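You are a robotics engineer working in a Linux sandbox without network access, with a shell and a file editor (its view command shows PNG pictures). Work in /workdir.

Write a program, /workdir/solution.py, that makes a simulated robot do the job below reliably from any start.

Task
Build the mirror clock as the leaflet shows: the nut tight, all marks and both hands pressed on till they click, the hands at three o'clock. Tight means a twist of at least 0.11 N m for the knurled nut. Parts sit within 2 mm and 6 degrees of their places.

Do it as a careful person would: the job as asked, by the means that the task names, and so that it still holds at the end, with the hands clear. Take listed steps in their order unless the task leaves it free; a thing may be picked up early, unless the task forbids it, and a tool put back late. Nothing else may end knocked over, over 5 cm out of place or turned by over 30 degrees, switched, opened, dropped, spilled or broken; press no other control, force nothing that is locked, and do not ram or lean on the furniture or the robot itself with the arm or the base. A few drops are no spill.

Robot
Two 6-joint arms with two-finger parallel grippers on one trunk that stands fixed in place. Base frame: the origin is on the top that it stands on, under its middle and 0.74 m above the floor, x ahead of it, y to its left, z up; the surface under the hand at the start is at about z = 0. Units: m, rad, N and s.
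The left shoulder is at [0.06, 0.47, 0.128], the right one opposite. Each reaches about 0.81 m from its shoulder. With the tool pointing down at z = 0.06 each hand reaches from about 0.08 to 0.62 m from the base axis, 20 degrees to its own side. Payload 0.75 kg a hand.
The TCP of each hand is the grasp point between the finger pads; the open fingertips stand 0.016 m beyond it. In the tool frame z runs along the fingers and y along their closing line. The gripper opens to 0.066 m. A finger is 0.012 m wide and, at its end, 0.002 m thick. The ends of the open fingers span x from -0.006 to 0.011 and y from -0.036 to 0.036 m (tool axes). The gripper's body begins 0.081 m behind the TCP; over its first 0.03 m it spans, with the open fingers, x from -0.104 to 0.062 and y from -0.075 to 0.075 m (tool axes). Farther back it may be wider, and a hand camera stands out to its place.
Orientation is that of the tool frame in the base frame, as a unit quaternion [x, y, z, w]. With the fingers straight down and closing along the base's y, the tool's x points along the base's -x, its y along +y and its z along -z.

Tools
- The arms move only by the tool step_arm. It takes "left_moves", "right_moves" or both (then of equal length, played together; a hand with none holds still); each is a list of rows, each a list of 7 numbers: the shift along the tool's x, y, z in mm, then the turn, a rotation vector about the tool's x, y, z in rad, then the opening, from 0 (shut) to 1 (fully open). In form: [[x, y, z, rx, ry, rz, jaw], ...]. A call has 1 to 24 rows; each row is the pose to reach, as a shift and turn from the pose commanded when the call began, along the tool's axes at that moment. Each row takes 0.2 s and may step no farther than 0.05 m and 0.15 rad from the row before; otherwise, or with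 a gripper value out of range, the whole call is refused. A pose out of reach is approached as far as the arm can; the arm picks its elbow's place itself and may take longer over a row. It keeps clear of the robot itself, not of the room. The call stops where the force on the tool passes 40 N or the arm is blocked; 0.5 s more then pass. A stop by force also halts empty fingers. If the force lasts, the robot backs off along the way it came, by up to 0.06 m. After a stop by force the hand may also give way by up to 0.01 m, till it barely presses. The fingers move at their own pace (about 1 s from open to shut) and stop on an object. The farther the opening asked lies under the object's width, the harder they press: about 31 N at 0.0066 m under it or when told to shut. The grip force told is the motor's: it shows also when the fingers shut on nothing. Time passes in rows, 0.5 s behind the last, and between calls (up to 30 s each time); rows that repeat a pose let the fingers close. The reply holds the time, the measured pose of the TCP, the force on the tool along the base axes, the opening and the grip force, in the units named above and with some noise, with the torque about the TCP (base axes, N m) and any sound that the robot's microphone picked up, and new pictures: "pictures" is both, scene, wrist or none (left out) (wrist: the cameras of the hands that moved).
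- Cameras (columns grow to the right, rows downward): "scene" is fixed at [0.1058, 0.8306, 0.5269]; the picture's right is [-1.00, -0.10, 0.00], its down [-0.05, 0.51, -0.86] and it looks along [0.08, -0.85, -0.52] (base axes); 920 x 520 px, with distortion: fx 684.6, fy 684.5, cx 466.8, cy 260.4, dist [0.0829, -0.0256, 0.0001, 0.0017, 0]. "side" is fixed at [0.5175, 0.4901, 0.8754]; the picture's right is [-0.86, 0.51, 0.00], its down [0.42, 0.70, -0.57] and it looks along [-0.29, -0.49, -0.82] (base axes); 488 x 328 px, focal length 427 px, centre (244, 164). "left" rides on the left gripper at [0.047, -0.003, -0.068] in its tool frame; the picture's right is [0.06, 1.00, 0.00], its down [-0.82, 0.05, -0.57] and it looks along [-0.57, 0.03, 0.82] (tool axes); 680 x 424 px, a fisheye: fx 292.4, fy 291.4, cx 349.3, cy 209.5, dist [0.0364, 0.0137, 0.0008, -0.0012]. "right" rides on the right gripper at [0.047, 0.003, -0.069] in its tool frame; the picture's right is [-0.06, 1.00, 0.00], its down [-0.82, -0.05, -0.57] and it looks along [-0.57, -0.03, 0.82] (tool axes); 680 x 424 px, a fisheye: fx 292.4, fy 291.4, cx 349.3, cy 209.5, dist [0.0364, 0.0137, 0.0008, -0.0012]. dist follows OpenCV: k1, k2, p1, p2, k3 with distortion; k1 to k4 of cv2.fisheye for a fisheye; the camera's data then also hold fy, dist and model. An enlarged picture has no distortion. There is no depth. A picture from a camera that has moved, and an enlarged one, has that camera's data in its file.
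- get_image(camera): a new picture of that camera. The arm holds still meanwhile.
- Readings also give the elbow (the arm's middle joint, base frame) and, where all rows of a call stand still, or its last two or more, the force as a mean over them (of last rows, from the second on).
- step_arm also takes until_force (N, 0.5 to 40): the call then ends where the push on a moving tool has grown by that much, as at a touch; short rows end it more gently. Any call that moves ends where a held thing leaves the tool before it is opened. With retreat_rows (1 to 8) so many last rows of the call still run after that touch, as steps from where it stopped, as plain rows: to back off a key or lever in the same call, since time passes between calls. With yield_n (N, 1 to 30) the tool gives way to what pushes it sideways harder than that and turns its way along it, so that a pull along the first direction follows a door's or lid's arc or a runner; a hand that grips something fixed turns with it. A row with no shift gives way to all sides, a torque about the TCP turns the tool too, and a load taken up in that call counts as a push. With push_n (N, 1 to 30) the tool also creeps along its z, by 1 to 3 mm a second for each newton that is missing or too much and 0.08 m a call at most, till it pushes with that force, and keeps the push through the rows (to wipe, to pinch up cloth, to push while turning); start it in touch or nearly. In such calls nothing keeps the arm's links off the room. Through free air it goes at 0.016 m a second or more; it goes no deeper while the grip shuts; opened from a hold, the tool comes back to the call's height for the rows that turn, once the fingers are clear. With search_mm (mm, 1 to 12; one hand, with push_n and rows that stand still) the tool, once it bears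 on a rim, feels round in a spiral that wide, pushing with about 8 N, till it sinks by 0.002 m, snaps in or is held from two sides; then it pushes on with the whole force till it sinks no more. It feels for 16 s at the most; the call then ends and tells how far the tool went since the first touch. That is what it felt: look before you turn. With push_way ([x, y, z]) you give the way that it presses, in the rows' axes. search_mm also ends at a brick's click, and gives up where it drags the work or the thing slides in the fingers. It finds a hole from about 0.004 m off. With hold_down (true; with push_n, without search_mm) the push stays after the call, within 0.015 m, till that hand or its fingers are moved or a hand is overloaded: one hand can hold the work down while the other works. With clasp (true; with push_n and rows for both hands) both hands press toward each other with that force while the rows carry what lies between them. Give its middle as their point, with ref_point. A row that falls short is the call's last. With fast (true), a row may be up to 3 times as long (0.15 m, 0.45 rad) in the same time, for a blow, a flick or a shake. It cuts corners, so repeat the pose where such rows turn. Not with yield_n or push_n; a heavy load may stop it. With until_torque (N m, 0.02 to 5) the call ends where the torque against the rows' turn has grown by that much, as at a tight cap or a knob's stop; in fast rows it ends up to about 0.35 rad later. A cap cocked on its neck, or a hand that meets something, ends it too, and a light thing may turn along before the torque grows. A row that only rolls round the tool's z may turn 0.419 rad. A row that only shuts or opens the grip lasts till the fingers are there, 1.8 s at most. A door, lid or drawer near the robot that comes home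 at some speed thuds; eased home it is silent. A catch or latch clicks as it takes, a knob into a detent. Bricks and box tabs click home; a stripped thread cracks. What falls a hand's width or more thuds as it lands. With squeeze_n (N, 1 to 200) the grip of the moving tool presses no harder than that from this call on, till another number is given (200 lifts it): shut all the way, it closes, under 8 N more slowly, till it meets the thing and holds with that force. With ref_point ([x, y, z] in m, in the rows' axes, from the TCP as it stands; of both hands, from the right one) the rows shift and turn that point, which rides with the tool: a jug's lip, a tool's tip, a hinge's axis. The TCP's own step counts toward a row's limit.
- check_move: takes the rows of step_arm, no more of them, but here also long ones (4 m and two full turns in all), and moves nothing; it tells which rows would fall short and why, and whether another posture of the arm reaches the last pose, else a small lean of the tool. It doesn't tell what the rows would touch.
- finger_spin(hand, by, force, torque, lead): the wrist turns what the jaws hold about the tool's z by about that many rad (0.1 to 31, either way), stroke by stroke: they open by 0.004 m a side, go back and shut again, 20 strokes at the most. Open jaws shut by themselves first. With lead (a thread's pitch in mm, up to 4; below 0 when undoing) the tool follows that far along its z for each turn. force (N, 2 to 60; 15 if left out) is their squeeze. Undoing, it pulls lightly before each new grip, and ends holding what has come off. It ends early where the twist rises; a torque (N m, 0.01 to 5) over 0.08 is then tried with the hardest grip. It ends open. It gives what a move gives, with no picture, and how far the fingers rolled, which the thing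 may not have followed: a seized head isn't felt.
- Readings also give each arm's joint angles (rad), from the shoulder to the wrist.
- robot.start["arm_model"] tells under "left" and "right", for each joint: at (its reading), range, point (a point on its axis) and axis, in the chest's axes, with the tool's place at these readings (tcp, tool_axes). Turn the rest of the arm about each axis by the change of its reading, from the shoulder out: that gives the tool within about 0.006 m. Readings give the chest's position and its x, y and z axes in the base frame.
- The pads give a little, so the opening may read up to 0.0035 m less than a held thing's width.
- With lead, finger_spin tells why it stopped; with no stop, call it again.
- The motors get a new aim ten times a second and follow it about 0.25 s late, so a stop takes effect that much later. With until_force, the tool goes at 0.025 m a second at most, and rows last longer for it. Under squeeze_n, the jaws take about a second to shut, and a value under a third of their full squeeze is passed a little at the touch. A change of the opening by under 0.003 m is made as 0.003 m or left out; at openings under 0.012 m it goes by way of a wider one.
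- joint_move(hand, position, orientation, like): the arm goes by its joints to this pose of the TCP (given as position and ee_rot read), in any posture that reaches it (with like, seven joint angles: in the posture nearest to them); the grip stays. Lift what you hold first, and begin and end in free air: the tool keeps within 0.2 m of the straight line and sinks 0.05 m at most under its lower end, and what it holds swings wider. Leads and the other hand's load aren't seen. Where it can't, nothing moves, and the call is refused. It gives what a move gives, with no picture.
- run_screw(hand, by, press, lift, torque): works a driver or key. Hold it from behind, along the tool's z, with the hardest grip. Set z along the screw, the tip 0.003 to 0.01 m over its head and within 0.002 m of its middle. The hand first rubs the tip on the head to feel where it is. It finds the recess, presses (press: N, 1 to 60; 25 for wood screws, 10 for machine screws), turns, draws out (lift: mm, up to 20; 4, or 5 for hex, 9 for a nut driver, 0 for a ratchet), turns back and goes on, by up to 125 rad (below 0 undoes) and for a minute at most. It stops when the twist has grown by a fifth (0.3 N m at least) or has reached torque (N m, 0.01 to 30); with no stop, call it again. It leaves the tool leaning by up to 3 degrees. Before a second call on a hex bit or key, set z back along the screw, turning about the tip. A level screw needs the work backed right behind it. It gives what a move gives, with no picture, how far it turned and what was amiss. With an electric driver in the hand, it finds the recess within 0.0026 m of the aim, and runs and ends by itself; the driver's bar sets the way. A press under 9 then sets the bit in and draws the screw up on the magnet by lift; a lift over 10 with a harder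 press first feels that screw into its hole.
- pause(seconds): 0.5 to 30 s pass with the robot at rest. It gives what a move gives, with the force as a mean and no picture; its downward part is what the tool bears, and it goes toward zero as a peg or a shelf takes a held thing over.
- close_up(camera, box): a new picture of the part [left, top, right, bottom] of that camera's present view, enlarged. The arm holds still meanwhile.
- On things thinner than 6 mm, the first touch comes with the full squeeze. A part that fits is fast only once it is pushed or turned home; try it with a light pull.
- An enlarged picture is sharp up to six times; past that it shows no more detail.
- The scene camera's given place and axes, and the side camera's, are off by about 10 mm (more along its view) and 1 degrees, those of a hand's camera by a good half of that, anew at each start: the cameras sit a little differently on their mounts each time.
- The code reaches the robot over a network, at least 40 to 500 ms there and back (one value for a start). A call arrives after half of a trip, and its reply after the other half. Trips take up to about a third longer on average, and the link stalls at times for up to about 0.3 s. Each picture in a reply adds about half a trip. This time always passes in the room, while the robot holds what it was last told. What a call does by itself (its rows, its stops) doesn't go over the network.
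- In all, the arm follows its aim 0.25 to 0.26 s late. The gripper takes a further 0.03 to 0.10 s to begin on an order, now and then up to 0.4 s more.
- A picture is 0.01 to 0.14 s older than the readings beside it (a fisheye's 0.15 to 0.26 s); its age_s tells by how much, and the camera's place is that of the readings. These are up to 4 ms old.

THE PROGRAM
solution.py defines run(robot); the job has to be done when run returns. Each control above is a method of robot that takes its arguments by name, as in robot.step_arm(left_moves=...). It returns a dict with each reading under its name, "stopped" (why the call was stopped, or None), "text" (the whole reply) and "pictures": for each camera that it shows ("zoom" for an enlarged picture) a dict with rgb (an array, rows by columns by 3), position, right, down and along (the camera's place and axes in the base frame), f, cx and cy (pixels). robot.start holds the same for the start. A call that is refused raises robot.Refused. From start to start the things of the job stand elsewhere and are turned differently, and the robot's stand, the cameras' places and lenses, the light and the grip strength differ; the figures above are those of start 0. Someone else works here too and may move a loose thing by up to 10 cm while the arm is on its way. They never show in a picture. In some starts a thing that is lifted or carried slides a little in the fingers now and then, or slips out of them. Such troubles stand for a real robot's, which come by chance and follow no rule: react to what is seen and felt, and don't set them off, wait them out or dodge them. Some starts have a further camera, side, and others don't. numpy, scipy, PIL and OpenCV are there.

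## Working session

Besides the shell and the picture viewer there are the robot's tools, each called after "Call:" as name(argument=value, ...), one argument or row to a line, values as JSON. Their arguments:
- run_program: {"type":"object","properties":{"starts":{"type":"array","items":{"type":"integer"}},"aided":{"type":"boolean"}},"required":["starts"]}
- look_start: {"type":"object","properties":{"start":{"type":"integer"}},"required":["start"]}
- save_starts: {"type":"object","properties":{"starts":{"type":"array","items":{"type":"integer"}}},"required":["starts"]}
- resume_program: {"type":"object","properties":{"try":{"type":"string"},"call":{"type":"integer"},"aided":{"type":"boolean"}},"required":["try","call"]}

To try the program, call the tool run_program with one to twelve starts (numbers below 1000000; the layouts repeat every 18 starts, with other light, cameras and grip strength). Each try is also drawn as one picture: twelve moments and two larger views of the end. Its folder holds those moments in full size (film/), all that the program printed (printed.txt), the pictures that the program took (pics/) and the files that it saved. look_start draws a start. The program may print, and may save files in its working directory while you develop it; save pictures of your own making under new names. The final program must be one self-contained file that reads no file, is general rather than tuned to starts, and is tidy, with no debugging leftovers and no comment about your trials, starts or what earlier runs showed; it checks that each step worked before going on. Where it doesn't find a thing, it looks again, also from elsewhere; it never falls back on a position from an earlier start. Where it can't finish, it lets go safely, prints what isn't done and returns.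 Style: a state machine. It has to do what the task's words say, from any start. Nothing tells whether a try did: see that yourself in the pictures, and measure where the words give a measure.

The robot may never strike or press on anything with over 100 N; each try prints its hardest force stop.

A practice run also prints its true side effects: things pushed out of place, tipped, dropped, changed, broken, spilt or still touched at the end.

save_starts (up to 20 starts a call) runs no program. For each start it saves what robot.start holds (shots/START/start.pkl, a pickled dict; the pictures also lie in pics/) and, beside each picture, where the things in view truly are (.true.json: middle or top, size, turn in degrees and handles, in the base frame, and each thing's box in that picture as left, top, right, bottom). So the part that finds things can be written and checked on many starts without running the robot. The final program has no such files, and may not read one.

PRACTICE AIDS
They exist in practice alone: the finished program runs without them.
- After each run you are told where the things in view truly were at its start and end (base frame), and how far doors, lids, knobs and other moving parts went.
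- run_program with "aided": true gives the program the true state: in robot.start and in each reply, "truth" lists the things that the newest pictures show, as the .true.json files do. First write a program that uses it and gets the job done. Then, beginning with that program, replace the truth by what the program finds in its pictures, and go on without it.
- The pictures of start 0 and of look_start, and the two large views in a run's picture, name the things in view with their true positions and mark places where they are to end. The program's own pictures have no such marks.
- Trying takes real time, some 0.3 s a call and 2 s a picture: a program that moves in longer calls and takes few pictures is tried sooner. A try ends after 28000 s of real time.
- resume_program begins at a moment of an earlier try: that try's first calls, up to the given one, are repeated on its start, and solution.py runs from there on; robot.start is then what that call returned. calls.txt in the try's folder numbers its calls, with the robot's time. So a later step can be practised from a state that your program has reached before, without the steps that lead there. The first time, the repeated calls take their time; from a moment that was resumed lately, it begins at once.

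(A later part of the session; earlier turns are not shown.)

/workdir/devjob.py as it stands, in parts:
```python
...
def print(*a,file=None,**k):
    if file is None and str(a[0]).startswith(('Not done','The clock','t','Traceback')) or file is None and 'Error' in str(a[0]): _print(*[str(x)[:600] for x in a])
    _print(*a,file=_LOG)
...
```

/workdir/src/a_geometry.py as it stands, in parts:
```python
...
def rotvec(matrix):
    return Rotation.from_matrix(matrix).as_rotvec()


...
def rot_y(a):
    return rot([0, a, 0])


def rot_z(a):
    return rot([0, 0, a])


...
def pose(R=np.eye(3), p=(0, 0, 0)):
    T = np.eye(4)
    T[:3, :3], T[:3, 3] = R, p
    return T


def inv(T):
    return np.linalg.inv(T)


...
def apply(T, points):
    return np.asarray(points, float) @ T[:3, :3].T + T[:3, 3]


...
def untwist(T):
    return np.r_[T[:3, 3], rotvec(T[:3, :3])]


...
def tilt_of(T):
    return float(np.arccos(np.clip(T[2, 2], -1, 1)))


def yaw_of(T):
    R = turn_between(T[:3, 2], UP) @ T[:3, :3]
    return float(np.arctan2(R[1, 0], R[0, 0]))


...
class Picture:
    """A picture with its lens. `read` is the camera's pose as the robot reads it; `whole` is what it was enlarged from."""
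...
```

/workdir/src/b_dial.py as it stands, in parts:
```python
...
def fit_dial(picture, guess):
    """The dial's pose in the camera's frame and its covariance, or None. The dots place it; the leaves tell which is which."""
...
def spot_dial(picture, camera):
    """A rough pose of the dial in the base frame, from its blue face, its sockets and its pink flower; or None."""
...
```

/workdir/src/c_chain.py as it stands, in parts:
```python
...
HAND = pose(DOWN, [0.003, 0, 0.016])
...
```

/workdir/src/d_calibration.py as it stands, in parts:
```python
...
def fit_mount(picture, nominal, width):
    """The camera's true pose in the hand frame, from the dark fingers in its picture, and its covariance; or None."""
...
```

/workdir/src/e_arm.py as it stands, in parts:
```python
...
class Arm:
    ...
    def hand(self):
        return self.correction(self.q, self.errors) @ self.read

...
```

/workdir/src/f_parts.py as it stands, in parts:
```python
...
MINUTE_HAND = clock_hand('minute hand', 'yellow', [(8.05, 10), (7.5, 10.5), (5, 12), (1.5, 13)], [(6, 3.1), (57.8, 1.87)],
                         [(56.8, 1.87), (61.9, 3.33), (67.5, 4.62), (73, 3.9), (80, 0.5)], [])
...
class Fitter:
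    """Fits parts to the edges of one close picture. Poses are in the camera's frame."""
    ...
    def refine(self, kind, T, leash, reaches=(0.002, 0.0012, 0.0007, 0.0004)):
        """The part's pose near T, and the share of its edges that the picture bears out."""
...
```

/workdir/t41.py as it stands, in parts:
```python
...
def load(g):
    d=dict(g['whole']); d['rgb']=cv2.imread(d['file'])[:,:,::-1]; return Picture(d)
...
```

View /workdir/my/m1.png

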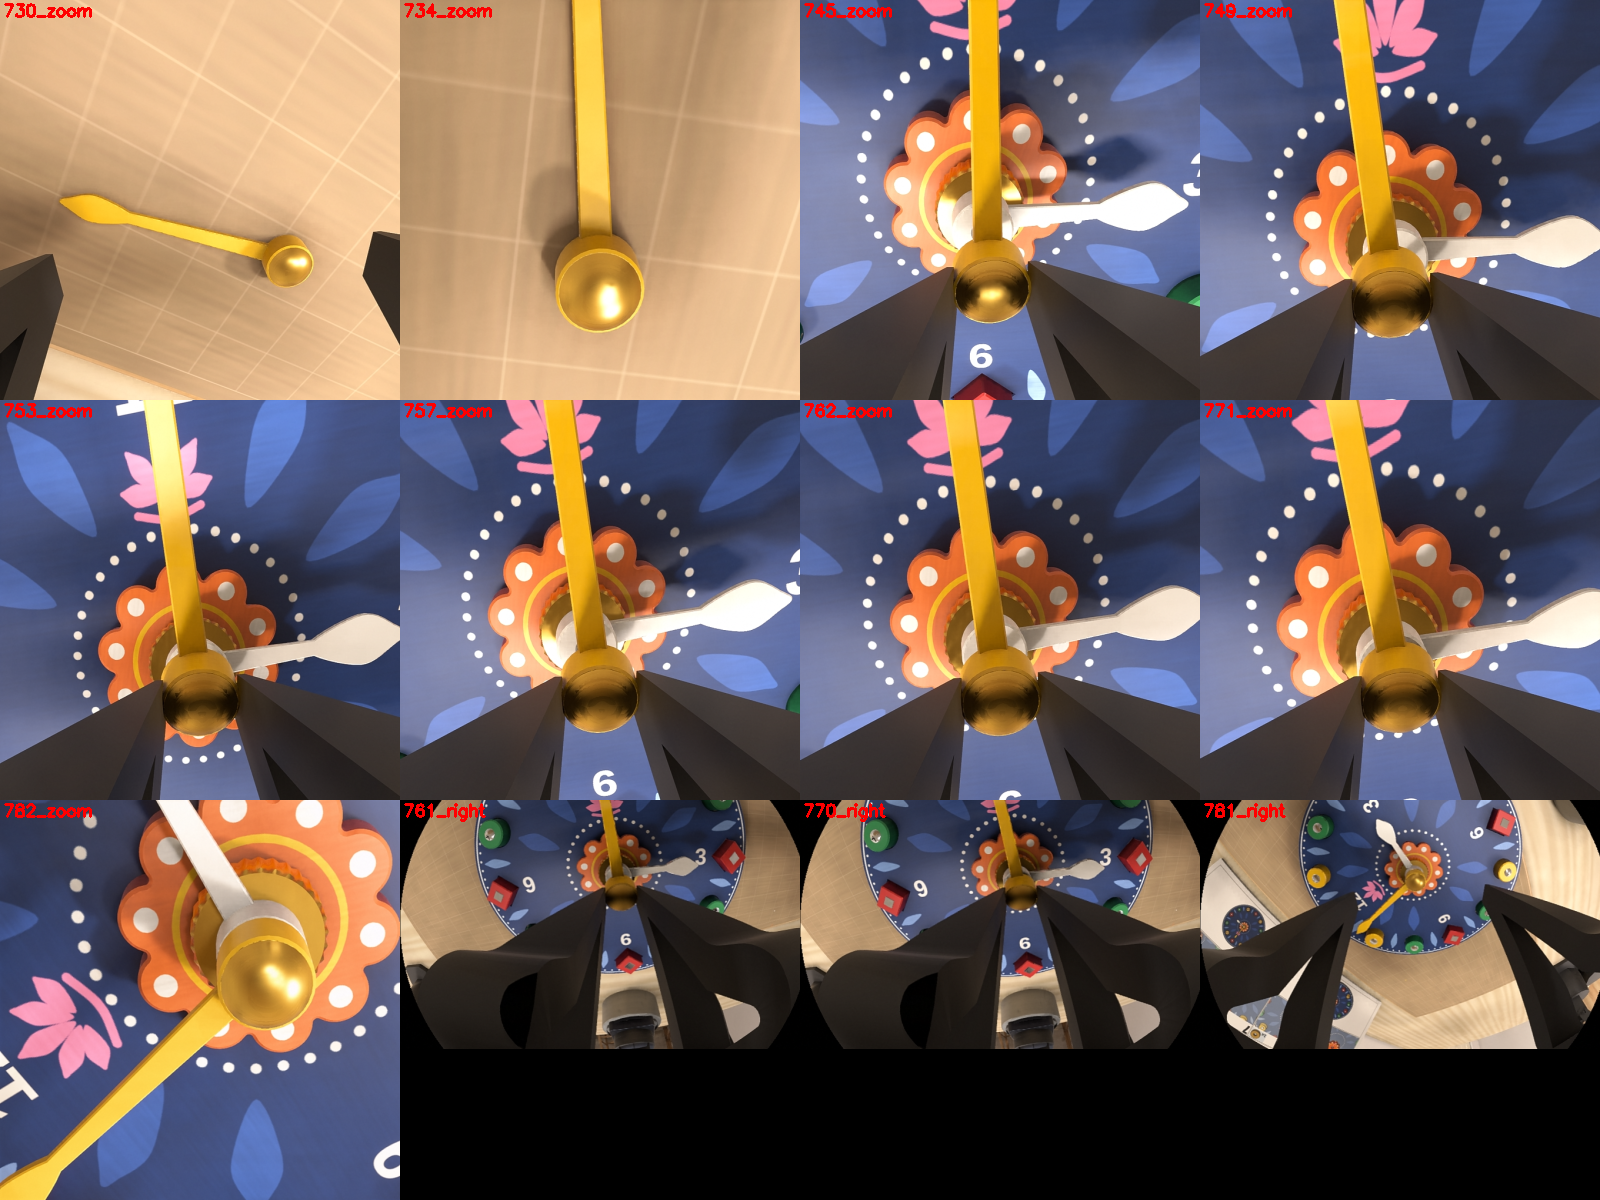

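```bash
cd /workdir && cat runs/024_start64/pics/770_right.json; cat runs/024_start64/pics/771_zoom.json; cat thand.py | head -40; cat src/b_dial.py | sed -n 1,200p | grep -n "^def \|^class "
```

```text
{"position": [0.2891, -0.0086, 0.1634], "right": [-0.1807, -0.9835, -0.0012], "down": [-0.8335, 0.1524, 0.5311], "along": [-0.5221, 0.097, -0.8473], "f": 292.4, "cx": 349.3, "cy": 209.5, "fy": 291.4, "dist": [0.0364, 0.0137, 0.0008, -0.0012], "model": "fisheye", "age_s": 0.181}{"position": [0.2891, -0.0086, 0.1634], "right": [-0.1808, -0.9835, -0.0011], "down": [-0.8335, 0.1525, 0.5311], "along": [-0.5222, 0.0969, -0.8473], "f": 701.4, "cx": 275.0, "cy": 616.9, "age_s": 0.173}import sys,glob,pickle,time,cv2,numpy as np
exec(''.join(open(f).read() for f in sorted(glob.glob('/workdir/src/[a-y]_*.py'))))
def pic(d,whole=None): return Picture(dict(d,rgb=cv2.imread(d['file'])[:,:,::-1]),whole)
def P(T): return None if T is None else f"z{T[2,3]*1000:.0f}t{np.degrees(tilt_of(T)):.0f}"
for fn in sorted(glob.glob('my/looks_*.pkl'))[int(sys.argv[1])::2]:
    for l in pickle.load(open(fn,'rb')):
        if l['colour']!='white': continue
        w=pic(l['whole']); z=pic(l['zoom'],w); dial=l['dial']
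        def at(bl): return sorted((b for b in bl if b.uncut and b.colour==l['colour'] and norm(b.place-l['place'])<0.03),key=lambda b:norm(b.place-l['place']))[:1]
        clues=[('z',b) for b in at(find_blobs(z,l['cam'],dial))]+[('w',b) for b in at(find_blobs(w,l['camw'],dial))]
        f=Fitter(z,l['mount'],l['width']); res=[]; t=time.time()
        for tag,b in clues:
            ond=norm((b.place-dial[:3,3])[:2])<DIAL_RADIUS and b.place[2]>0.025
            r=recognise(f,l['cam'],b,dial[2,3]-np.array([0,.005]) if ond else np.array([MAT_Z,0])); res.append(f"{tag} {r[2]:.2f} {P(r[1])}")
        o=l['old']
        if res or o: print(fn[9:-4].replace('_start','/'),l['n'],l['colour'][0],'old',o and f"{o[2]:.2f} {P(o[1])}",'|',*res,flush=True)
17:def socket_pose(hour):
21:def face_pixels(points):
25:def face_points(pixels):
30:def draw_leaves():
51:def blueness(rgb):
56:def flatten_face(picture, dial):
64:def best_match(image, patch, corner, reach, mask=None):
78:def match_leaves(picture, dial, reach):
95:def match_dots(picture, dial, reach):
116:def solve_pose(picture, start, prior, model, seen, noise):
124:def fit_dial(picture, guess):
147:def dial_stencil(step, scale, yaw):
155:def spot_dial(picture, camera):
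```

```bash
cd /workdir && cat > t43.py <<'E'
import sys,glob,json,cv2,numpy as np
exec(''.join(open(f).read() for f in sorted(glob.glob('/workdir/src/[a-y]_*.py'))))
np.set_printoptions(precision=2,suppress=True,linewidth=200)
R='runs/024_start64/pics/'
def pic(n,whole=None):
    d=json.load(open(R+n+'.json')); return Picture(dict(d,rgb=cv2.imread(R+n+'.png')[:,:,::-1]),whole)
r=np.array([-0.06,1,0]);d=np.array([-0.82,-0.05,-0.57]);a=np.array([-0.57,-0.03,0.82])
u,_,vt=np.linalg.svd(np.c_[r,d,a]); nominal=inv(HAND)@pose(u@vt,[0.047,0.003,-0.069])
w=pic('000_right'); mount=fit_mount(w,nominal,0.066)[0]
print('mount',untwist(inv(nominal)@mount)*1000)
def P(T): return f"{T[:3,3]*1000} rv{np.degrees(rotvec(T[:3,:3]))} t{np.degrees(tilt_of(T)):.1f} y{np.degrees(yaw_of(T)):.1f}"
kind=MINUTE_HAND
for n in (744,748,752,756,761,770):
    w=pic(f'{n}_right'); z=pic(f'{n+1}_zoom',w)
    dial=fit_dial(w,inv(w.read)@spot_dial(w,w.read))[0]
    cam=inv(dial); hand=cam@inv(mount)
    print(n,'hand in dial',P(hand))
    f=Fitter(z,mount,0.0155)
    give = np.array([0.01, 0.0005, 0.003, 0.02, 0.05, 0.3])
    for yaw0 in (np.pi,):
      for sk in (0,0.15,-0.15,0.3):
       for pitch in (0,0.3,-0.3):
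        guess=hand@pose(rot_y(pitch))@pose(rot_z(yaw0+sk),[0,0,-0.0035])
        def held_by(T):
            T=cam@T
            shift,turn=apply(T,kind.middle)-apply(guess,kind.middle),rotvec(T[:3,:3]@guess[:3,:3].T)
            return np.r_[shift @ hand[:3, :3], turn @ hand[:3, :3]] / give
        T,s=f.refine(kind,inv(cam)@guess,held_by,(0.004, 0.002, 0.0012, 0.0007, 0.0004))
        if s>0.45: print(f'   {sk} {pitch} s{s:.2f} dial:',P(cam@T),'| held',P(mount@T@pose(rot_z(np.pi))))
E
python3 t43.py
```

```text
mount [ -6.91   0.54   9.   -12.28 -14.49   8.67]Traceback (most recent call last):
  File "/workdir/t43.py", line 15, in <module>
    dial=fit_dial(w,inv(w.read)@spot_dial(w,w.read))[0]
                    ~~~~~~~~~~~^~~~~~~~~~~~~~~~~~~~
ValueError: matmul: Input operand 1 does not have enough dimensions (has 0, gufunc core with signature (n?,k),(k,m?)->(n?,m?) requires 1)
```

```bash
cd /workdir && sed -i 's/dial=fit_dial(w,inv(w.read)@spot_dial(w,w.read))\[0\]/dial=next(x for x in (fit_dial(w,inv(w.read)@pose(rot_z(-0.02),[0.254+dx,-0.0125+dy,0.036+dz])) for dx in (0,.01,-.01,.02,-.02) for dy in (0,.01,-.01) for dz in (0,0.01,-0.01)) if x is not None)[0]/' t43.py && python3 t43.py
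```

```text
mount [ -6.91   0.54   9.   -12.28 -14.49   8.67]
744 hand in dial [-1.04  0.21 55.35] rv[  -9.27   -1.41 -179.49] t6.0 y-179.7
   0 0 s0.79 dial: [-0.53  0.04 49.82] rv[-1.08 12.18 -0.79] t12.2 y-0.8 | held [-1.07  0.09 -5.44] rv[ 0.11 -6.27 -1.02] t6.3 y-1.0
   0 0.3 s0.76 dial: [-1.34 -0.07 47.65] rv[-1.63  5.46 -0.44] t5.7 y-0.4 | held [-0.49  0.15 -7.69] rv[ 0.69  0.44 -0.75] t0.8 y-0.8
   0 -0.3 s0.79 dial: [ 0.38  0.16 52.12] rv[-0.63 17.98 -1.16] t18.0 y-1.2 | held [-1.75  0.   -3.07] rv[ -0.36 -12.08  -1.31] t12.1 y-1.3
748 hand in dial [-0.8   2.96 52.79] rv[   5.82   -0.5  -178.85] t3.7 y-178.9
   0 -0.3 s0.83 dial: [ 1.27  3.04 49.17] rv[0.95 5.28 6.45] t5.4 y6.5 | held [-1.83 -0.06 -3.75] rv[-1.53 -8.97  5.38] t9.1 y5.4
   0.15 0 s0.83 dial: [ 0.8   3.03 47.12] rv[1.82 0.69 6.55] t1.9 y6.5 | held [-1.23 -0.07 -5.76] rv[-2.36 -4.38  5.43] t5.0 y5.4
   0.15 0.3 s0.79 dial: [ 0.49  2.82 44.82] rv[ 0.63 -6.34  6.84] t6.4 y6.8 | held [-0.77  0.12 -8.04] rv[-1.11  2.65  5.74] t2.9 y5.7
   0.15 -0.3 s0.83 dial: [ 1.28  3.09 49.44] rv[1.26 6.15 6.35] t6.3 y6.4 | held [-1.86 -0.11 -3.48] rv[-1.84 -9.84  5.28] t10.0 y5.3
752 hand in dial [-2.47  1.66 48.94] rv[-19.59   3.65 173.77] t13.1 y174.9
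   0 0 s0.88 dial: [ 0.55  1.3  44.14] rv[ -0.79 -15.39   1.03] t15.4 y1.0 | held [-1.89 -0.08 -5.36] rv[-2.38  2.58  5.83] t3.5 y5.8
   0.15 0 s0.88 dial: [ 0.55  1.29 44.07] rv[ -0.87 -15.6    1.04] t15.6 y1.0 | held [-1.87 -0.07 -5.43] rv[-2.31  2.8   5.84] t3.6 y5.8
   0.15 0.3 s0.87 dial: [ 0.55  1.26 43.8 ] rv[ -1.11 -16.59   1.06] t16.6 y1.1 | held [-1.82 -0.04 -5.69] rv[-2.12  3.8   5.87] t4.3 y5.9
   0.15 -0.3 s0.89 dial: [ 0.56  1.34 44.79] rv[ -0.54 -13.38   0.96] t13.4 y1.0 | held [-2.04 -0.09 -4.72] rv[-2.54  0.56  5.79] t2.6 y5.8
756 hand in dial [-1.53 -0.03 55.67] rv[  0.6    3.75 173.87] t2.5 y173.9
   0 -0.3 s0.83 dial: [ 0.05 -0.6  51.52] rv[-2.29  8.92 -0.57] t9.2 y-0.6 | held [-1.65  0.21 -4.15] rv[ 0.3  -8.4   5.69] t8.4 y5.7
   0.15 0 s0.82 dial: [-0.35 -0.62 50.01] rv[-1.74  4.92 -0.5 ] t5.2 y-0.5 | held [-1.26  0.22 -5.67] rv[-0.47 -4.43  5.68] t4.5 y5.7
   0.15 0.3 s0.78 dial: [-0.6  -0.77 48.49] rv[-3.03 -1.99 -0.19] t3.6 y-0.2 | held [-1.04  0.32 -7.19] rv[0.45 2.54 5.84] t2.6 y5.8
   0.15 -0.3 s0.81 dial: [-0.07 -0.56 51.05] rv[-1.32  7.55 -0.59] t7.7 y-0.6 | held [-1.53  0.17 -4.62] rv[-0.75 -7.08  5.64] t7.1 y5.6
761 hand in dial [-2.5   1.25 50.71] rv[ -4.15   2.7  174.25] t3.3 y174.3
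   0 -0.3 s0.87 dial: [-0.5   0.86 45.73] rv[-0.66 -0.35  0.1 ] t0.7 y0.1 | held [-1.78  0.05 -5.07] rv[-1.14 -2.34  5.79] t2.6 y5.8
   0.15 0 s0.86 dial: [-1.01  0.87 44.3 ] rv[ 0.42 -2.37  0.12] t2.4 y0.1 | held [-1.2   0.05 -6.48] rv[-2.32 -0.38  5.75] t2.3 y5.8
   0.15 0.3 s0.84 dial: [-0.98  0.81 43.7 ] rv[-0.25 -6.33  0.29] t6.3 y0.3 | held [-1.21  0.09 -7.08] rv[-1.85  3.61  5.87] t4.1 y5.9
   0.15 -0.3 s0.85 dial: [-0.62  0.97 45.89] rv[ 1.38  1.5  -0.09] t2.0 y-0.1 | held [-1.66 -0.04 -4.91] rv[-3.07 -4.29  5.58] t5.3 y5.6
770 hand in dial [-2.61  0.11 39.52] rv[ -0.11   3.99 174.23] t2.6 y174.3
   0.15 0 s0.86 dial: [-0.31 -0.35 32.9 ] rv[-0.6  -8.6   3.25] t8.6 y3.3 | held [-2.31 -0.07 -6.63] rv[-2.45  8.63  8.77] t9.0 y8.8
   0.15 0.3 s0.87 dial: [-0.37 -0.41 32.51] rv[ -1.12 -10.53   3.28] t10.6 y3.3 | held [-2.25 -0.03 -7.02] rv[-2.02 10.58  8.75] t10.8 y8.8
   0.15 -0.3 s0.84 dial: [ 0.23 -0.26 34.58] rv[-0.46 -3.91  3.18] t3.9 y3.2 | held [-2.85 -0.14 -4.95] rv[-2.36  3.93  8.81] t4.6 y8.8
```

```bash
cd /workdir && cat o_hands.py o_skew.py o_all.py; sed -n 1,60p x_hands.py
```

```text
ONLY=lambda s:s.kind.is_hand
LIMIT=560
ONLY=lambda s: not s.kind.is_mark
_tick=Job.tick_off
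def _tick2(s):
    if s.seat.kind is ROSETTE and hasattr(s.seat,'true'): s.seat.place=s.seat.true
    return _tick(s)
_tick2.__name__='tick_off'
Job.tick_off=_tick2
_init=Job.__init__
def _init2(s,robot):
    _init(s,robot)
    k=int(round(robot.start['left_position'][0]*1e4))%3
    say('FORCED',k)
    if k:
        r=[x for x in s.todo if x.kind is ROSETTE][0]
        r.true=r.place; r.place=r.place@pose(rot_z(np.radians(10 if k==1 else -9)))
Job.__init__=_init2
ONLY=None
ONLY=lambda s:s.kind.is_hand
LIMIT=560
_push=Job.push
def _push2(s,forces): _push(s,(3,) if len(forces)==3 else forces)
Job.push=_push2
_tick=Job.tick_off
_step=[0]
def tick_off(s):
    if s.seat.kind is MINUTE_HAND:
        _step[0]+=1; s.tries.clear(); say('XX step',_step[0])
        if _step[0] in (1,2):
            s.seat.place=s.seat.place@pose(rot_z(0.17 if _step[0]==1 else -0.17))
            s.tries['adjust']=9
            return s.adjust
        if _step[0] in (3,4):
            s.take(); s.lift_clear(); say('XX pulled',s.holding())
            s.delivered=False
            return s.carry
    return _tick(s)
Job.tick_off=tick_off
```

```bash
cd /workdir && grep -l "XX step" runs/*/log.txt; f=$(grep -l "XX step" runs/*/log.txt | head -1); n=$(grep -n "XX step 1" $f | cut -d: -f1); sed -n "$((n-6)),$((n+75))p" $f | cut -c1-190
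```

```text
runs/017_start19/log.txt
runs/017_start24/log.txt
runs/017_start29/log.txt
runs/017_start31/log.txt
runs/017_start34/log.txt
  [153 step_ r t211 w659 n16]  [205.8 -18.1 135.9] F [4.3, 11.0, -0.7] w 0.0656 0.0  
  [155 get_image pic39]
dial [214.4, -11.2, 36.2] t0.0 y-0.4
  [156 close_up pic40]
measure minute hand s0.96 [214.1, -11.1, 67.2] t0.8 y2.5 guess-off [-0.3, 0.2, -0.6, -5.3, 13.3, 51.1]
seated [-0.3, 0.2, -0.6] t0.8 y2.9
XX step 1
== adjust r minute hand t211 call156 w665
  grasp r c7.2 [214.2, -11.0, 70.7] t0.3 y2.5 head-1.20 w0.0165 held [-0.1, -0.0, -3.5] t0.8 y-0.0
  [157 step_ r t216 w671 n12]  [201.  -12.8 139.1] F [-4.2, -12.7, -2.9] w 0.0656 0.1  
  [159 get_image pic41]
  [160 close_up pic42]
measure minute hand s0.98 [213.9, -10.8, 67.3] t1.8 y2.4 guess-off [-0.2, 0.3, 0.2, 5.2, 17.9, -2.7]
  grasp r c7.2 [214.1, -10.8, 70.8] t0.0 y2.4 head-1.21 w0.0165 held [-0.2, -0.0, -3.5] t1.8 y-0.0
  [161 step_ r t219 w679 n4]  [210.7  -9.6 106.8] F [-1.1, 0.9, 3.4] w 0.0294 0.0  
  [162 step_ r t221 w681 n2]  [211.9 -10.4  96.4] F [2.6, 6.6, 1.8] w 0.0294 0.1  
   settled off [0.4, -0.3, -0.5, 17.1, -11.3, 3.5]
  [163 step_ r t222 w684 n2]  [211.1  -9.7  86.3] F [-4.7, -12.5, -2.1] w 0.0294 0.0  
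   settled off [-0.6, 0.2, 0.4, 1.0, -1.2, -0.5]
  [164 step_ r t223 w687 n1]  [211.9  -9.4  86.7] F [-1.1, -6.0, 1.0] w 0.0154 32.5  
  [166 get_image pic43]
dial [214.1, -9.8, 36.4] t0.1 y-0.4
  [167 close_up pic44]
measure minute hand s0.88 [214.4, -9.6, 66.9] t0.6 y2.3 guess-off [1.0, 0.2, -0.1, 7.3, -36.5, 0.3]
held [0.5, 0.2, -4.4] t0.5 y0.0
  [168 step_ r t226 w700 n5]  [211.8  -9.1  86.5] F [-3.2, -9.4, 3.0] w 0.0154 32.9  
   bear 2 off [0.5, -0.2, -0.8, 7.0, 0.4, -12.3]
  [169 step_ r t228 w704 n3]  [211.8  -9.1  86.6] F [-1.5, -5.6, -1.9] w 0.0154 32.7  
   bear 0 off [-0.0, -0.0, 0.1, -2.0, -0.1, 0.0]
  [170 step_ r t230 w710 n1]  [211.9  -8.9  86.6] F [1.1, 3.9, 1.0] w 0.0284 0.1  
  [171 step_ r t231 w711 n3]  [212.2  -9.8  96.9] F [-0.2, -3.3, -3.7] w 0.0284 0.1  
== check r minute hand t231 call171 w711
  [172 step_ r t234 w716 n11]  [207.3 -19.8 132.9] F [0.2, 0.0, -5.2] w 0.0659 0.1  
  [174 get_image pic45]
dial [214.2, -9.7, 36.4] t0.1 y-0.4
  [175 close_up pic46]
measure minute hand s0.96 [213.9, -9.5, 67.7] t1.0 y2.7 guess-off [-0.3, 0.2, -0.2, -2.5, 16.4, -117.1]
seated [-0.3, 0.2, -0.2] t0.9 y-6.7
== adjust r minute hand t234 call175 w721
  grasp r c7.2 [214.0, -9.5, 71.2] t0.1 y2.7 head-1.20 w0.0165 held [-0.1, 0.0, -3.5] t0.9 y-0.0
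  [176 step_ r t239 w726 n12]  [201.2 -11.1 138.8] F [-2.1, -11.4, -1.5] w 0.0659 0.1  
  [178 get_image pic47]
  [179 close_up pic48]
measure minute hand s0.98 [214.0, -9.6, 67.6] t2.0 y2.4 guess-off [0.1, -0.1, -0.0, 4.0, 17.7, -4.8]
  grasp r c7.2 [214.2, -9.6, 71.1] t0.1 y2.4 head-1.21 w0.0165 held [-0.2, 0.0, -3.5] t2.0 y-0.0
  [180 step_ r t242 w734 n4]  [210.9  -6.7 108.1] F [-0.2, 0.9, 2.5] w 0.03 0.1  
  [181 step_ r t243 w735 n2]  [211.4  -9.3  96.7] F [2.2, 5.5, 3.0] w 0.03 0.1  
   settled off [-0.2, -0.5, -0.5, 10.4, -11.2, 1.3]
  [182 step_ r t244 w737 n2]  [212.5  -8.6  84.6] F [-0.6, 1.3, 3.5] w 0.03 0.0  
  [183 step_ r t245 w738 n2]  [211.   -9.7  84.8] F [-1.7, -5.7, -2.8] w 0.03 0.0  
  [184 step_ r t246 w740 n2]  [211.6  -8.1  87.6] F [-2.1, -7.1, -3.0] w 0.03 0.0  
   settled off [-0.3, 0.6, 1.4, 0.4, 6.8, -0.7]
  [185 step_ r t247 w742 n1]  [212.3  -8.2  87.8] F [-1.7, -1.7, -0.3] w 0.0154 33.0  
  [187 get_image pic49]
dial [214.4, -8.5, 36.7] t0.1 y-0.3
  [188 close_up pic50]
measure minute hand s0.88 [214.4, -8.3, 67.6] t0.2 y2.4 guess-off [0.6, 0.3, -0.1, -2.1, -41.7, 1.1]
held [-0.0, 0.3, -5.2] t0.4 y0.1
  [189 step_ r t251 w755 n5]  [212.1  -7.9  87.6] F [0.6, 5.3, 7.4] w 0.0151 33.4  
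   bear 2 off [0.0, -0.2, -0.8, -0.2, 0.6, -12.2]
  [190 step_ r t252 w758 n3]  [212.1  -7.8  87.6] F [0.9, 3.0, 0.8] w 0.0151 33.0  
   bear 0 off [-0.0, 0.1, 0.0, 0.0, -0.0, 2.0]
  [191 step_ r t253 w761 n1]  [212.1  -7.7  87.6] F [1.0, 3.3, 1.1] w 0.0281 0.0  
  [192 step_ r t255 w764 n3]  [211.5  -9.4  96.3] F [0.2, 1.6, -4.7] w 0.0281 0.0  
== check r minute hand t255 call192 w764
  [193 step_ r t258 w768 n11]  [208.4 -18.2 134.2] F [-0.2, 0.8, -4.4] w 0.0659 0.0  
  [195 get_image pic51]
dial [214.5, -8.3, 36.2] t0.1 y0.1
  [196 close_up pic52]
measure minute hand s0.95 [214.2, -8.2, 67.4] t0.9 y3.1 guess-off [-0.3, 0.2, -0.3, -3.4, 16.2, -117.7]
seated [-0.3, 0.2, -0.3] t0.9 y-6.7
== adjust r minute hand t258 call196 w774
  grasp r c7.1 [214.3, -8.1, 70.9] t0.2 y3.1 head-1.19 w0.0165 held [-0.1, 0.0, -3.5] t0.9 y-0.0
  [197 step_ r t262 w779 n12]  [201.3  -9.8 139.7] F [-2.8, -13.2, -2.3] w 0.0659 0.0  
  [199 get_image pic53]
  [200 close_up pic54]
measure minute hand s0.98 [214.3, -8.3, 67.5] t2.0 y2.8 guess-off [0.1, -0.1, 0.0, 5.4, 18.9, -4.8]
  grasp r c7.2 [214.5, -8.3, 71.0] t0.1 y2.8 head-1.20 w0.0165 held [-0.2, -0.0, -3.5] t2.0 y-0.0
  [201 step_ r t265 w786 n4]  [212.4  -6.9 106.7] F [-0.2, 1.3, 4.1] w 0.03 0.0  
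  [202 step_ r t266 w788 n2]  [212.1  -8.1  96.7] F [2.4, 7.9, 1.6] w 0.03 0.1  
   settled off [0.1, -0.6, -0.3, 9.9, -3.4, -0.7]
  [203 step_ r t268 w790 n2]  [211.5  -8.   87.3] F [0.3, 1.5, 3.9] w 0.03 0.0  
```

```bash
cd /workdir && for f in $(grep -l "XX step" runs/*/log.txt); do echo $f; grep -E "XX|seated|!!" $f | cut -c1-110 | tail -14; done; f=runs/017_start19/log.txt; n=$(grep -n "XX step 3" $f | cut -d: -f1); sed -n "$((n)),$((n+30))p" $f | cut -c1-190
```

```text
runs/017_start19/log.txt
seated [-0.5, 0.1, 1.8] t0.4 y0.1
seated [-0.5, 0.2, 1.1] t0.7 y0.2
seated [-0.4, 0.1, 1.5] t1.8 y0.9
seated [-0.3, 0.2, -0.6] t0.8 y2.9
XX step 1
seated [-0.3, 0.2, -0.2] t0.9 y-6.7
seated [-0.3, 0.2, -0.3] t0.9 y-6.7
seated [-0.3, 0.2, -0.3] t1.0 y-6.7
runs/017_start24/log.txt
seated [-0.3, -0.0, 1.6] t0.2 y-0.5
seated [-0.4, 0.1, 0.5] t0.4 y-0.3
seated [-0.5, 0.2, 1.6] t2.5 y-0.7
seated [-0.2, 0.3, -0.3] t0.4 y1.8
XX step 1
seated [-0.2, 0.4, -0.5] t0.6 y-7.9
seated [-0.2, 0.4, -0.5] t0.6 y-7.9
seated [-0.2, 0.4, -0.4] t0.5 y-7.9
runs/017_start29/log.txt
seated [-0.0, -0.5, 2.0] t1.4 y0.2
seated [0.0, -0.4, 0.8] t1.0 y0.2
seated [-0.4, 0.2, 1.7] t2.5 y-1.1
seated [-0.2, 0.3, -0.4] t0.7 y0.1
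XX step 1
seated [-0.3, 0.4, -0.4] t1.1 y-9.4
seated [-0.2, 0.3, -0.4] t0.8 y-9.6
seated [-0.2, 0.4, -0.4] t0.8 y-9.5
runs/017_start31/log.txt
seated [-0.3, 0.2, 0.6] t0.3 y-0.4
seated [-0.3, 0.1, 0.0] t0.3 y-0.7
seated [-0.4, 0.3, 1.5] t2.1 y-1.9
seated [-0.2, 0.3, -0.3] t0.4 y0.3
XX step 1
seated [-0.3, 0.3, -0.5] t1.0 y-9.2
seated [-0.3, 0.3, -0.3] t1.0 y-9.2
seated [-0.2, 0.4, -0.3] t0.9 y-9.2
runs/017_start34/log.txt
seated [-0.4, 0.1, 1.7] t0.7 y0.6
seated [-0.6, 0.1, 1.3] t1.0 y0.7
!! insert Trouble('the part does not go in')
seated [-0.3, 0.3, 1.5] t1.9 y-18.3
seated [-0.4, 0.2, 1.4] t2.2 y-4.9
seated [-0.4, 0.2, 1.7] t2.3 y-1.6
seated [-0.3, 0.3, -0.5] t0.7 y-0.9
XX step 1
seated [-0.2, 0.4, -0.6] t0.8 y-10.6
seated [-0.2, 0.4, -0.5] t0.8 y-10.6
seated [-0.2, 0.4, -0.6] t0.7 y-10.6sed: -e expression #1, char 5: invalid usage of line address 0
```

```bash
cd /workdir && cat > t44.py <<'E'
import glob,re
for f in sorted(glob.glob('runs/0[12][0139]_*/log.txt')):
    if not re.search('019|020|021|023',f): continue
    L=open(f).read().split('\n'); cur=None; out={}
    for l in L:
        m=re.match(r'== (\w+) (\w) (hour|minute) hand',l)
        if m: cur=m.group(3); out.setdefault(cur,[]).append(m.group(1)[0:2].upper()) if m.group(1) in('insert','press','recover','set_down') else None
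        elif l.startswith('== '): cur=None
        if cur:
            m=re.match(r'held \[(.*?)\] t(\S+) y(\S+)',l)
            if m: out.setdefault(cur,[]).append(f"t{float(m.group(2)):.0f}y{float(m.group(3)):.0f}")
            m=re.match(r'seated \[(.*?)\] t(\S+) y(\S+)',l)
            if m: out.setdefault(cur,[]).append(f"=>{m.group(3)}")
            m=re.match(r'\s+bear (\d+) ',l)
            if m and int(m.group(1))>3: out.setdefault(cur,[]).append(f"b{m.group(1)}")
    print(f[5:16].replace('_start','/'),' | '.join(k[0]+' '+' '.join(v) for k,v in out.items()))
E
python3 t44.py
```

```text
019/36 h t3y-179 IN t2y-179 b6 b9 =>0.1 | m t6y-180 IN t3y-180 =>0.4
019/37 h t1y1 IN t1y1 b6 b9 b12 =>0.2 | m t4y179 IN t5y179 b6 b9 b12 =>0.1
019/38 h t1y-0 IN t0y1 b6 b9 b12 =>0.8 PR b4 b9 b14 =>1.1 | m t1y-0 IN t1y-0 b6 =>0.4
019/39 h t3y-178 IN t7y-176 b6 b9 =>1.2 | m t5y180 IN t2y179 b6 =>0.8
019/40 h t11y0 IN t12y1 b6 b9 b12 =>0.2 | m t1y0 IN t1y0 b6 b9 b12 =>-0.5 PR b4 b9 b14 =>-0.0
019/41 h t1y2 IN t1y2 b6 b9 b12 =>0.6 PR b4 b9 b14 =>0.6 | m t14y179 IN t16y180 =>-0.4
019/42 h t12y0 IN t12y0 b6 b9 b12 =>0.3 PR b4 b9 b14 b18 b22 =>0.1 | m t6y-178 t3y-178 IN t10y-176 b6 b9 b12 =>19.8 t3y-2 t2y-2 IN t3y-2 b6 b9 b12 =>-2.5 PR b4 b9 b14 =>-0.0
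019/43 h t0y-1 IN t0y-1 b6 =>0.3 | m t1y-2 IN t0y-2 b6 b9 b12 =>-1.4 PR b4 b9 =>0.1
019/44 h t1y-2 IN t0y-2 b6 b9 b12 =>0.4 | m t10y-0 IN t11y-0 b6 b9 b12 =>0.2
019/45 h t2y-177 IN t5y-175 b6 =>1.7 | m t12y180 IN t12y180 b6 b9 b12 =>0.2
019/46 h t1y-0 IN t1y-1 b6 b9 b12 =>-0.4 PR b4 b9 b14 =>-0.7 | m t3y-180 IN t6y-180 b6 b9 b12 =>15.4 t4y4 IN t5y4 b6 b9 b12 =>2.6 t2y0 IN t1y0 b6 b9 b12 =>-1.7 PR b4 b9 b14 b18 b22 =>-0.5
019/47 h SE t3y-180 t0y-1 IN t0y-1 b6 b9 b12 =>-0.5 PR b4 b9 b14 b18 =>-0.3 | m t1y-1 IN t2y-0 b6 b9 b12 =>-0.1
020/12 h t1y1 IN t1y1 b6 =>0.0 | m t1y2 IN t0y2 b6 b9 b12 =>0.4 PR b4 b9 b14 =>2.9
020/13 h t17y1 IN t18y2 b6 b9 b12 =>0.5 PR b4 b9 b14 b18 =>0.3 | m t20y-178 IN t21y-178 b6 b9 b12 =>-0.5
020/14 h t0y2 IN t1y3 b6 =>0.4 | m t14y-180 IN t14y-179 b6 =>0.8
020/15 
020/17 h t1y-0 IN t2y-1 b6 b9 =>0.2 | m t5y179 IN t5y178 b6 b9 b12 =>-0.2
020/42 h t11y-1 IN t12y-2 b6 b9 b12 =>0.0 PR b4 b9 b14 b18 =>-0.2 | m t10y-179 IN t10y-179 b6 b9 b12 =>2.8 t2y0 IN t1y1 b6 b9 b12 =>-1.6 PR b4 b9 b14 b18 =>2.0
021/11 h SE t3y179 t4y-179 IN t6y-180 b6 =>-0.2 | m t1y-1 IN t4y-1 b6 b9 =>-0.1
021/12 h t1y-0 IN t1y-0 b6 b9 =>-0.3 | m t1y-1 IN t1y-1 b6 b9 b12 =>0.8 PR b4 b9 b14 b18 =>5.1
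021/13 h t17y-0 IN t17y-0 b6 b9 b12 =>-0.0 PR b4 b9 b14 b18 =>-0.3 | m t15y-180 IN t14y-180 b6 b9 b12 =>-0.2
021/15 h t0y-0 IN t0y-0 b6 b9 =>0.1 | m t0y179 IN t4y179 b6 b9 b12 =>-0.9 PR b4 b9 b14 =>0.3
021/16 h t6y-1 IN t6y-1 b6 =>-0.1 | m t1y180 IN t2y180 b6 b9 =>0.7
021/17 h t6y2 IN t6y2 b6 b9 =>0.2 | m t7y178 t7y178 IN t4y178 b6 b9 =>-0.0
021/20 h t1y-1 IN t1y-1 b6 b9 =>0.3 | m t2y0 IN t3y0 b6 =>0.0
021/4/ h t12y1 t12y1 IN t12y1 b6 b9 b12 =>0.3 | m t1y-1 IN t3y-1 b6 b9 b12 =>-1.1 PR b4 b9 b14 b18 =>-0.2
021/42 h t12y1 IN t12y1 b6 b9 b12 =>0.4 PR b4 b9 b14 b18 =>0.2 | m t9y-166 t8y-166 t9y-158 t9y-158 RE t8y-158 t9y-158 IN t7y-157 b6 b9 b12 =>-0.7 PR b4 b9 b14 =>0.4
023/48 h t0y-1 IN t0y-1 b6 b9 b12 =>-0.1 PR b4 b9 b14 =>-0.2 | m t5y-1 IN t3y-1 b6 =>0.3
023/49 h t16y0 IN t18y1 b6 b9 b12 =>0.4 PR b4 b9 b14 b18 b22 =>0.2 | m t0y0 IN t1y0 b6 b9 =>0.4
023/50 h t1y0 IN t1y0 b6 b9 b12 =>0.4 PR b4 b9 b14 =>0.2 | m t10y-179 t10y-180 IN t9y-179 b6 b9 b12 =>-0.2
023/51 h t0y-1 IN t0y-2 b6 b9 b12 =>0.2 PR b4 b9 b14 =>0.1 | m t7y-180 t5y180 IN t6y-180 b6 b9 =>-0.3
023/52 h t6y-2 IN t6y-2 b6 =>-0.1 | m t1y1 IN t1y0 b6 b9 =>0.2
023/53 h t0y1 IN t0y2 b6 b9 b12 =>0.7 PR b4 b9 b14 =>0.5 | m t1y179 IN t1y179 b6 b9 =>0.3
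023/54 h t6y156 SE t5y156 t3y179 IN t6y179 =>-0.3 | m t9y-168 t9y-168 IN t8y-158 b6 =>0.7
023/55 h t1y0 IN t0y0 b6 b9 =>0.2 | m t3y-179 IN t6y-179 b6 b9 b12 =>-0.6 PR b4 b9 b14 b18 =>0.8
023/56 h t1y-2 IN t1y-2 b6 b9 b12 =>0.1 | m t1y-2 IN t2y-2 b6 =>0.1
023/57 h t3y-178 IN t7y-178 b6 b9 b12 =>0.7 | m t0y178 IN t1y178 b6 =>0.5
023/58 h t11y-1 IN t12y-1 b6 =>0.0 | m t1y-0 IN t1y-0 b6 b9 b12 =>0.2
023/59 h t1y-1 IN t1y-3 b6 b9 b12 =>-1.0 PR b4 b9 b14 =>-0.9 | m t14y180 IN t13y180 b6 =>-0.1
```

```bash
cd /workdir && for r in 021_start12 020_start12 020_start42 023_start55 019_start43; do f=runs/$r/log.txt; n=$(grep -n "== press . minute" $f | head -1 | cut -d: -f1); echo $r; sed -n "$((n-1)),$((n+32))p" $f | grep -E "seated|bear|settled|==|snap|^dial" | cut -c1-150; done
```

```text
021_start12
seated [-0.4, 0.1, 1.8] t1.8 y0.8
== press r minute hand t641 call466 w2847
   settled off [-0.3, 1.0, 1.7, 24.6, -6.6, -4.2]
   bear 4 off [-0.7, -2.0, 0.1, -5.7, 0.8, 1.9]
   bear 9 off [-0.4, -1.6, -0.0, -7.7, 2.7, 1.8]
   bear 14 off [-0.4, -1.5, -0.2, -5.7, 0.8, 3.9]
  [475 step_ r t656 w2889 n3]  [209.3 -22.   94.7] F [1.0, 4.4, 25.3] w 0.0 25.7  ['heard: snap']
   bear 18 off [-0.7, -1.9, -1.0, -9.6, 0.7, 3.9]
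   bear 0 off [-0.7, -1.3, -0.6, -5.6, 0.8, 3.8]
== check r minute hand t658 call477 w2898
dial [208.1, -20.8, 36.3] t0.0 y0.4
seated [-0.3, 0.1, -0.4] t1.5 y5.1
== choose r minute hand t662 call481 w2909
== finish r minute hand t662 call481 w2909
020_start12
seated [-0.4, 0.1, 1.7] t2.0 y0.4
== press r minute hand t859 call633 w2803
   settled off [-0.2, -0.1, 0.4, 18.2, -4.6, -2.9]
   bear 4 off [-0.5, -1.2, 0.2, -3.6, 2.0, -1.0]
   bear 9 off [-0.2, -0.7, 0.0, 0.3, -0.1, -0.8]
  [640 step_ r t871 w2844 n3]  [197.  -42.1  94.6] F [-1.1, -4.6, 17.5] w 0.0 25.5  ['heard: snap']
   bear 14 off [-0.5, -1.0, -1.0, -1.7, -0.0, 1.1]
   bear 0 off [-0.0, -0.5, -0.8, -1.7, -2.0, 1.2]
== check r minute hand t874 call642 w2855
dial [195.0, -41.2, 36.3] t0.0 y-1.7
seated [-0.3, 0.2, -0.4] t1.4 y2.9
== choose r minute hand t877 call646 w2869
== finish r minute hand t877 call646 w2869
020_start42
seated [-0.3, 0.2, 1.5] t1.7 y-1.6
== press r minute hand t638 call472 w1843
   settled off [-0.1, -0.7, 1.1, 12.5, -6.1, -3.7]
   bear 4 off [-1.1, -1.4, 0.5, 2.7, 3.9, -0.2]
   bear 9 off [-0.9, -1.1, 0.3, 0.7, 4.0, -0.2]
   bear 14 off [-0.9, -0.8, 0.0, 0.7, 4.0, -0.1]
  [480 step_ r t652 w1876 n3]  [311.8 -62.   92.6] F [1.5, 0.7, 24.4] w 0.0 23.2  ['heard: snap']
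   bear 18 off [-0.8, -0.9, -0.6, 0.7, 5.9, -2.2]
   bear 0 off [-0.2, -1.3, -0.3, -1.4, 2.0, -0.1]
== check r minute hand t654 call482 w1884
dial [310.4, -55.8, 35.7] t0.1 y-0.6
seated [-0.2, 0.2, -0.2] t0.2 y2.0
== choose r minute hand t657 call486 w1897
== finish r minute hand t657 call486 w1897
023_start55
== press r minute hand t1324 call825 w4870
   settled off [0.8, 0.0, -0.1, -6.3, 3.9, 0.7]
   bear 4 off [0.3, -0.6, -0.2, -0.2, 1.6, -1.1]
   bear 9 off [0.2, -0.7, -0.3, -2.2, 3.6, -1.2]
   bear 14 off [-0.1, -1.5, -0.7, 2.1, 7.5, -3.0]
  [832 step_ r t1340 w4905 n3]  [206.2 -15.4  95. ] F [-1.3, -4.5, 19.5] w 0.0 25.5  ['heard: snap']
   bear 18 off [0.4, -1.5, -1.3, 2.3, 11.4, -5.0]
   bear 0 off [0.4, -1.3, -0.9, -1.9, 7.6, -3.2]
== check r minute hand t1343 call834 w4914
dial [210.2, -14.2, 36.1] t0.1 y-0.7
seated [-0.4, 0.1, -0.4] t1.6 y0.8
== choose r minute hand t1347 call838 w4925
== finish r minute hand t1347 call838 w4925
019_start43
seated [-0.4, 0.2, 1.7] t1.6 y-1.4
== press r minute hand t1210 call770 w3846
   settled off [0.0, -0.3, 0.2, 9.7, -4.8, 2.6]
   bear 4 off [-1.1, -2.9, 0.0, -8.3, 3.4, 2.7]
  [776 step_ r t1226 w3880 n3]  [256.1 -19.9  95.8] F [-2.2, -6.7, 13.2] w 0.0 26.0  ['heard: snap']
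   bear 9 off [-0.8, -3.0, -1.3, -10.3, 1.4, 4.6]
   bear 0 off [-0.9, -1.2, -1.0, -6.2, 1.3, 2.8]
== check r minute hand t1228 call778 w3893
dial [257.9, -21.8, 36.5] t0.1 y-1.3
seated [-0.3, 0.2, -0.2] t0.9 y0.1
== choose r minute hand t1232 call782 w3908
== finish r minute hand t1232 call782 w3908
```

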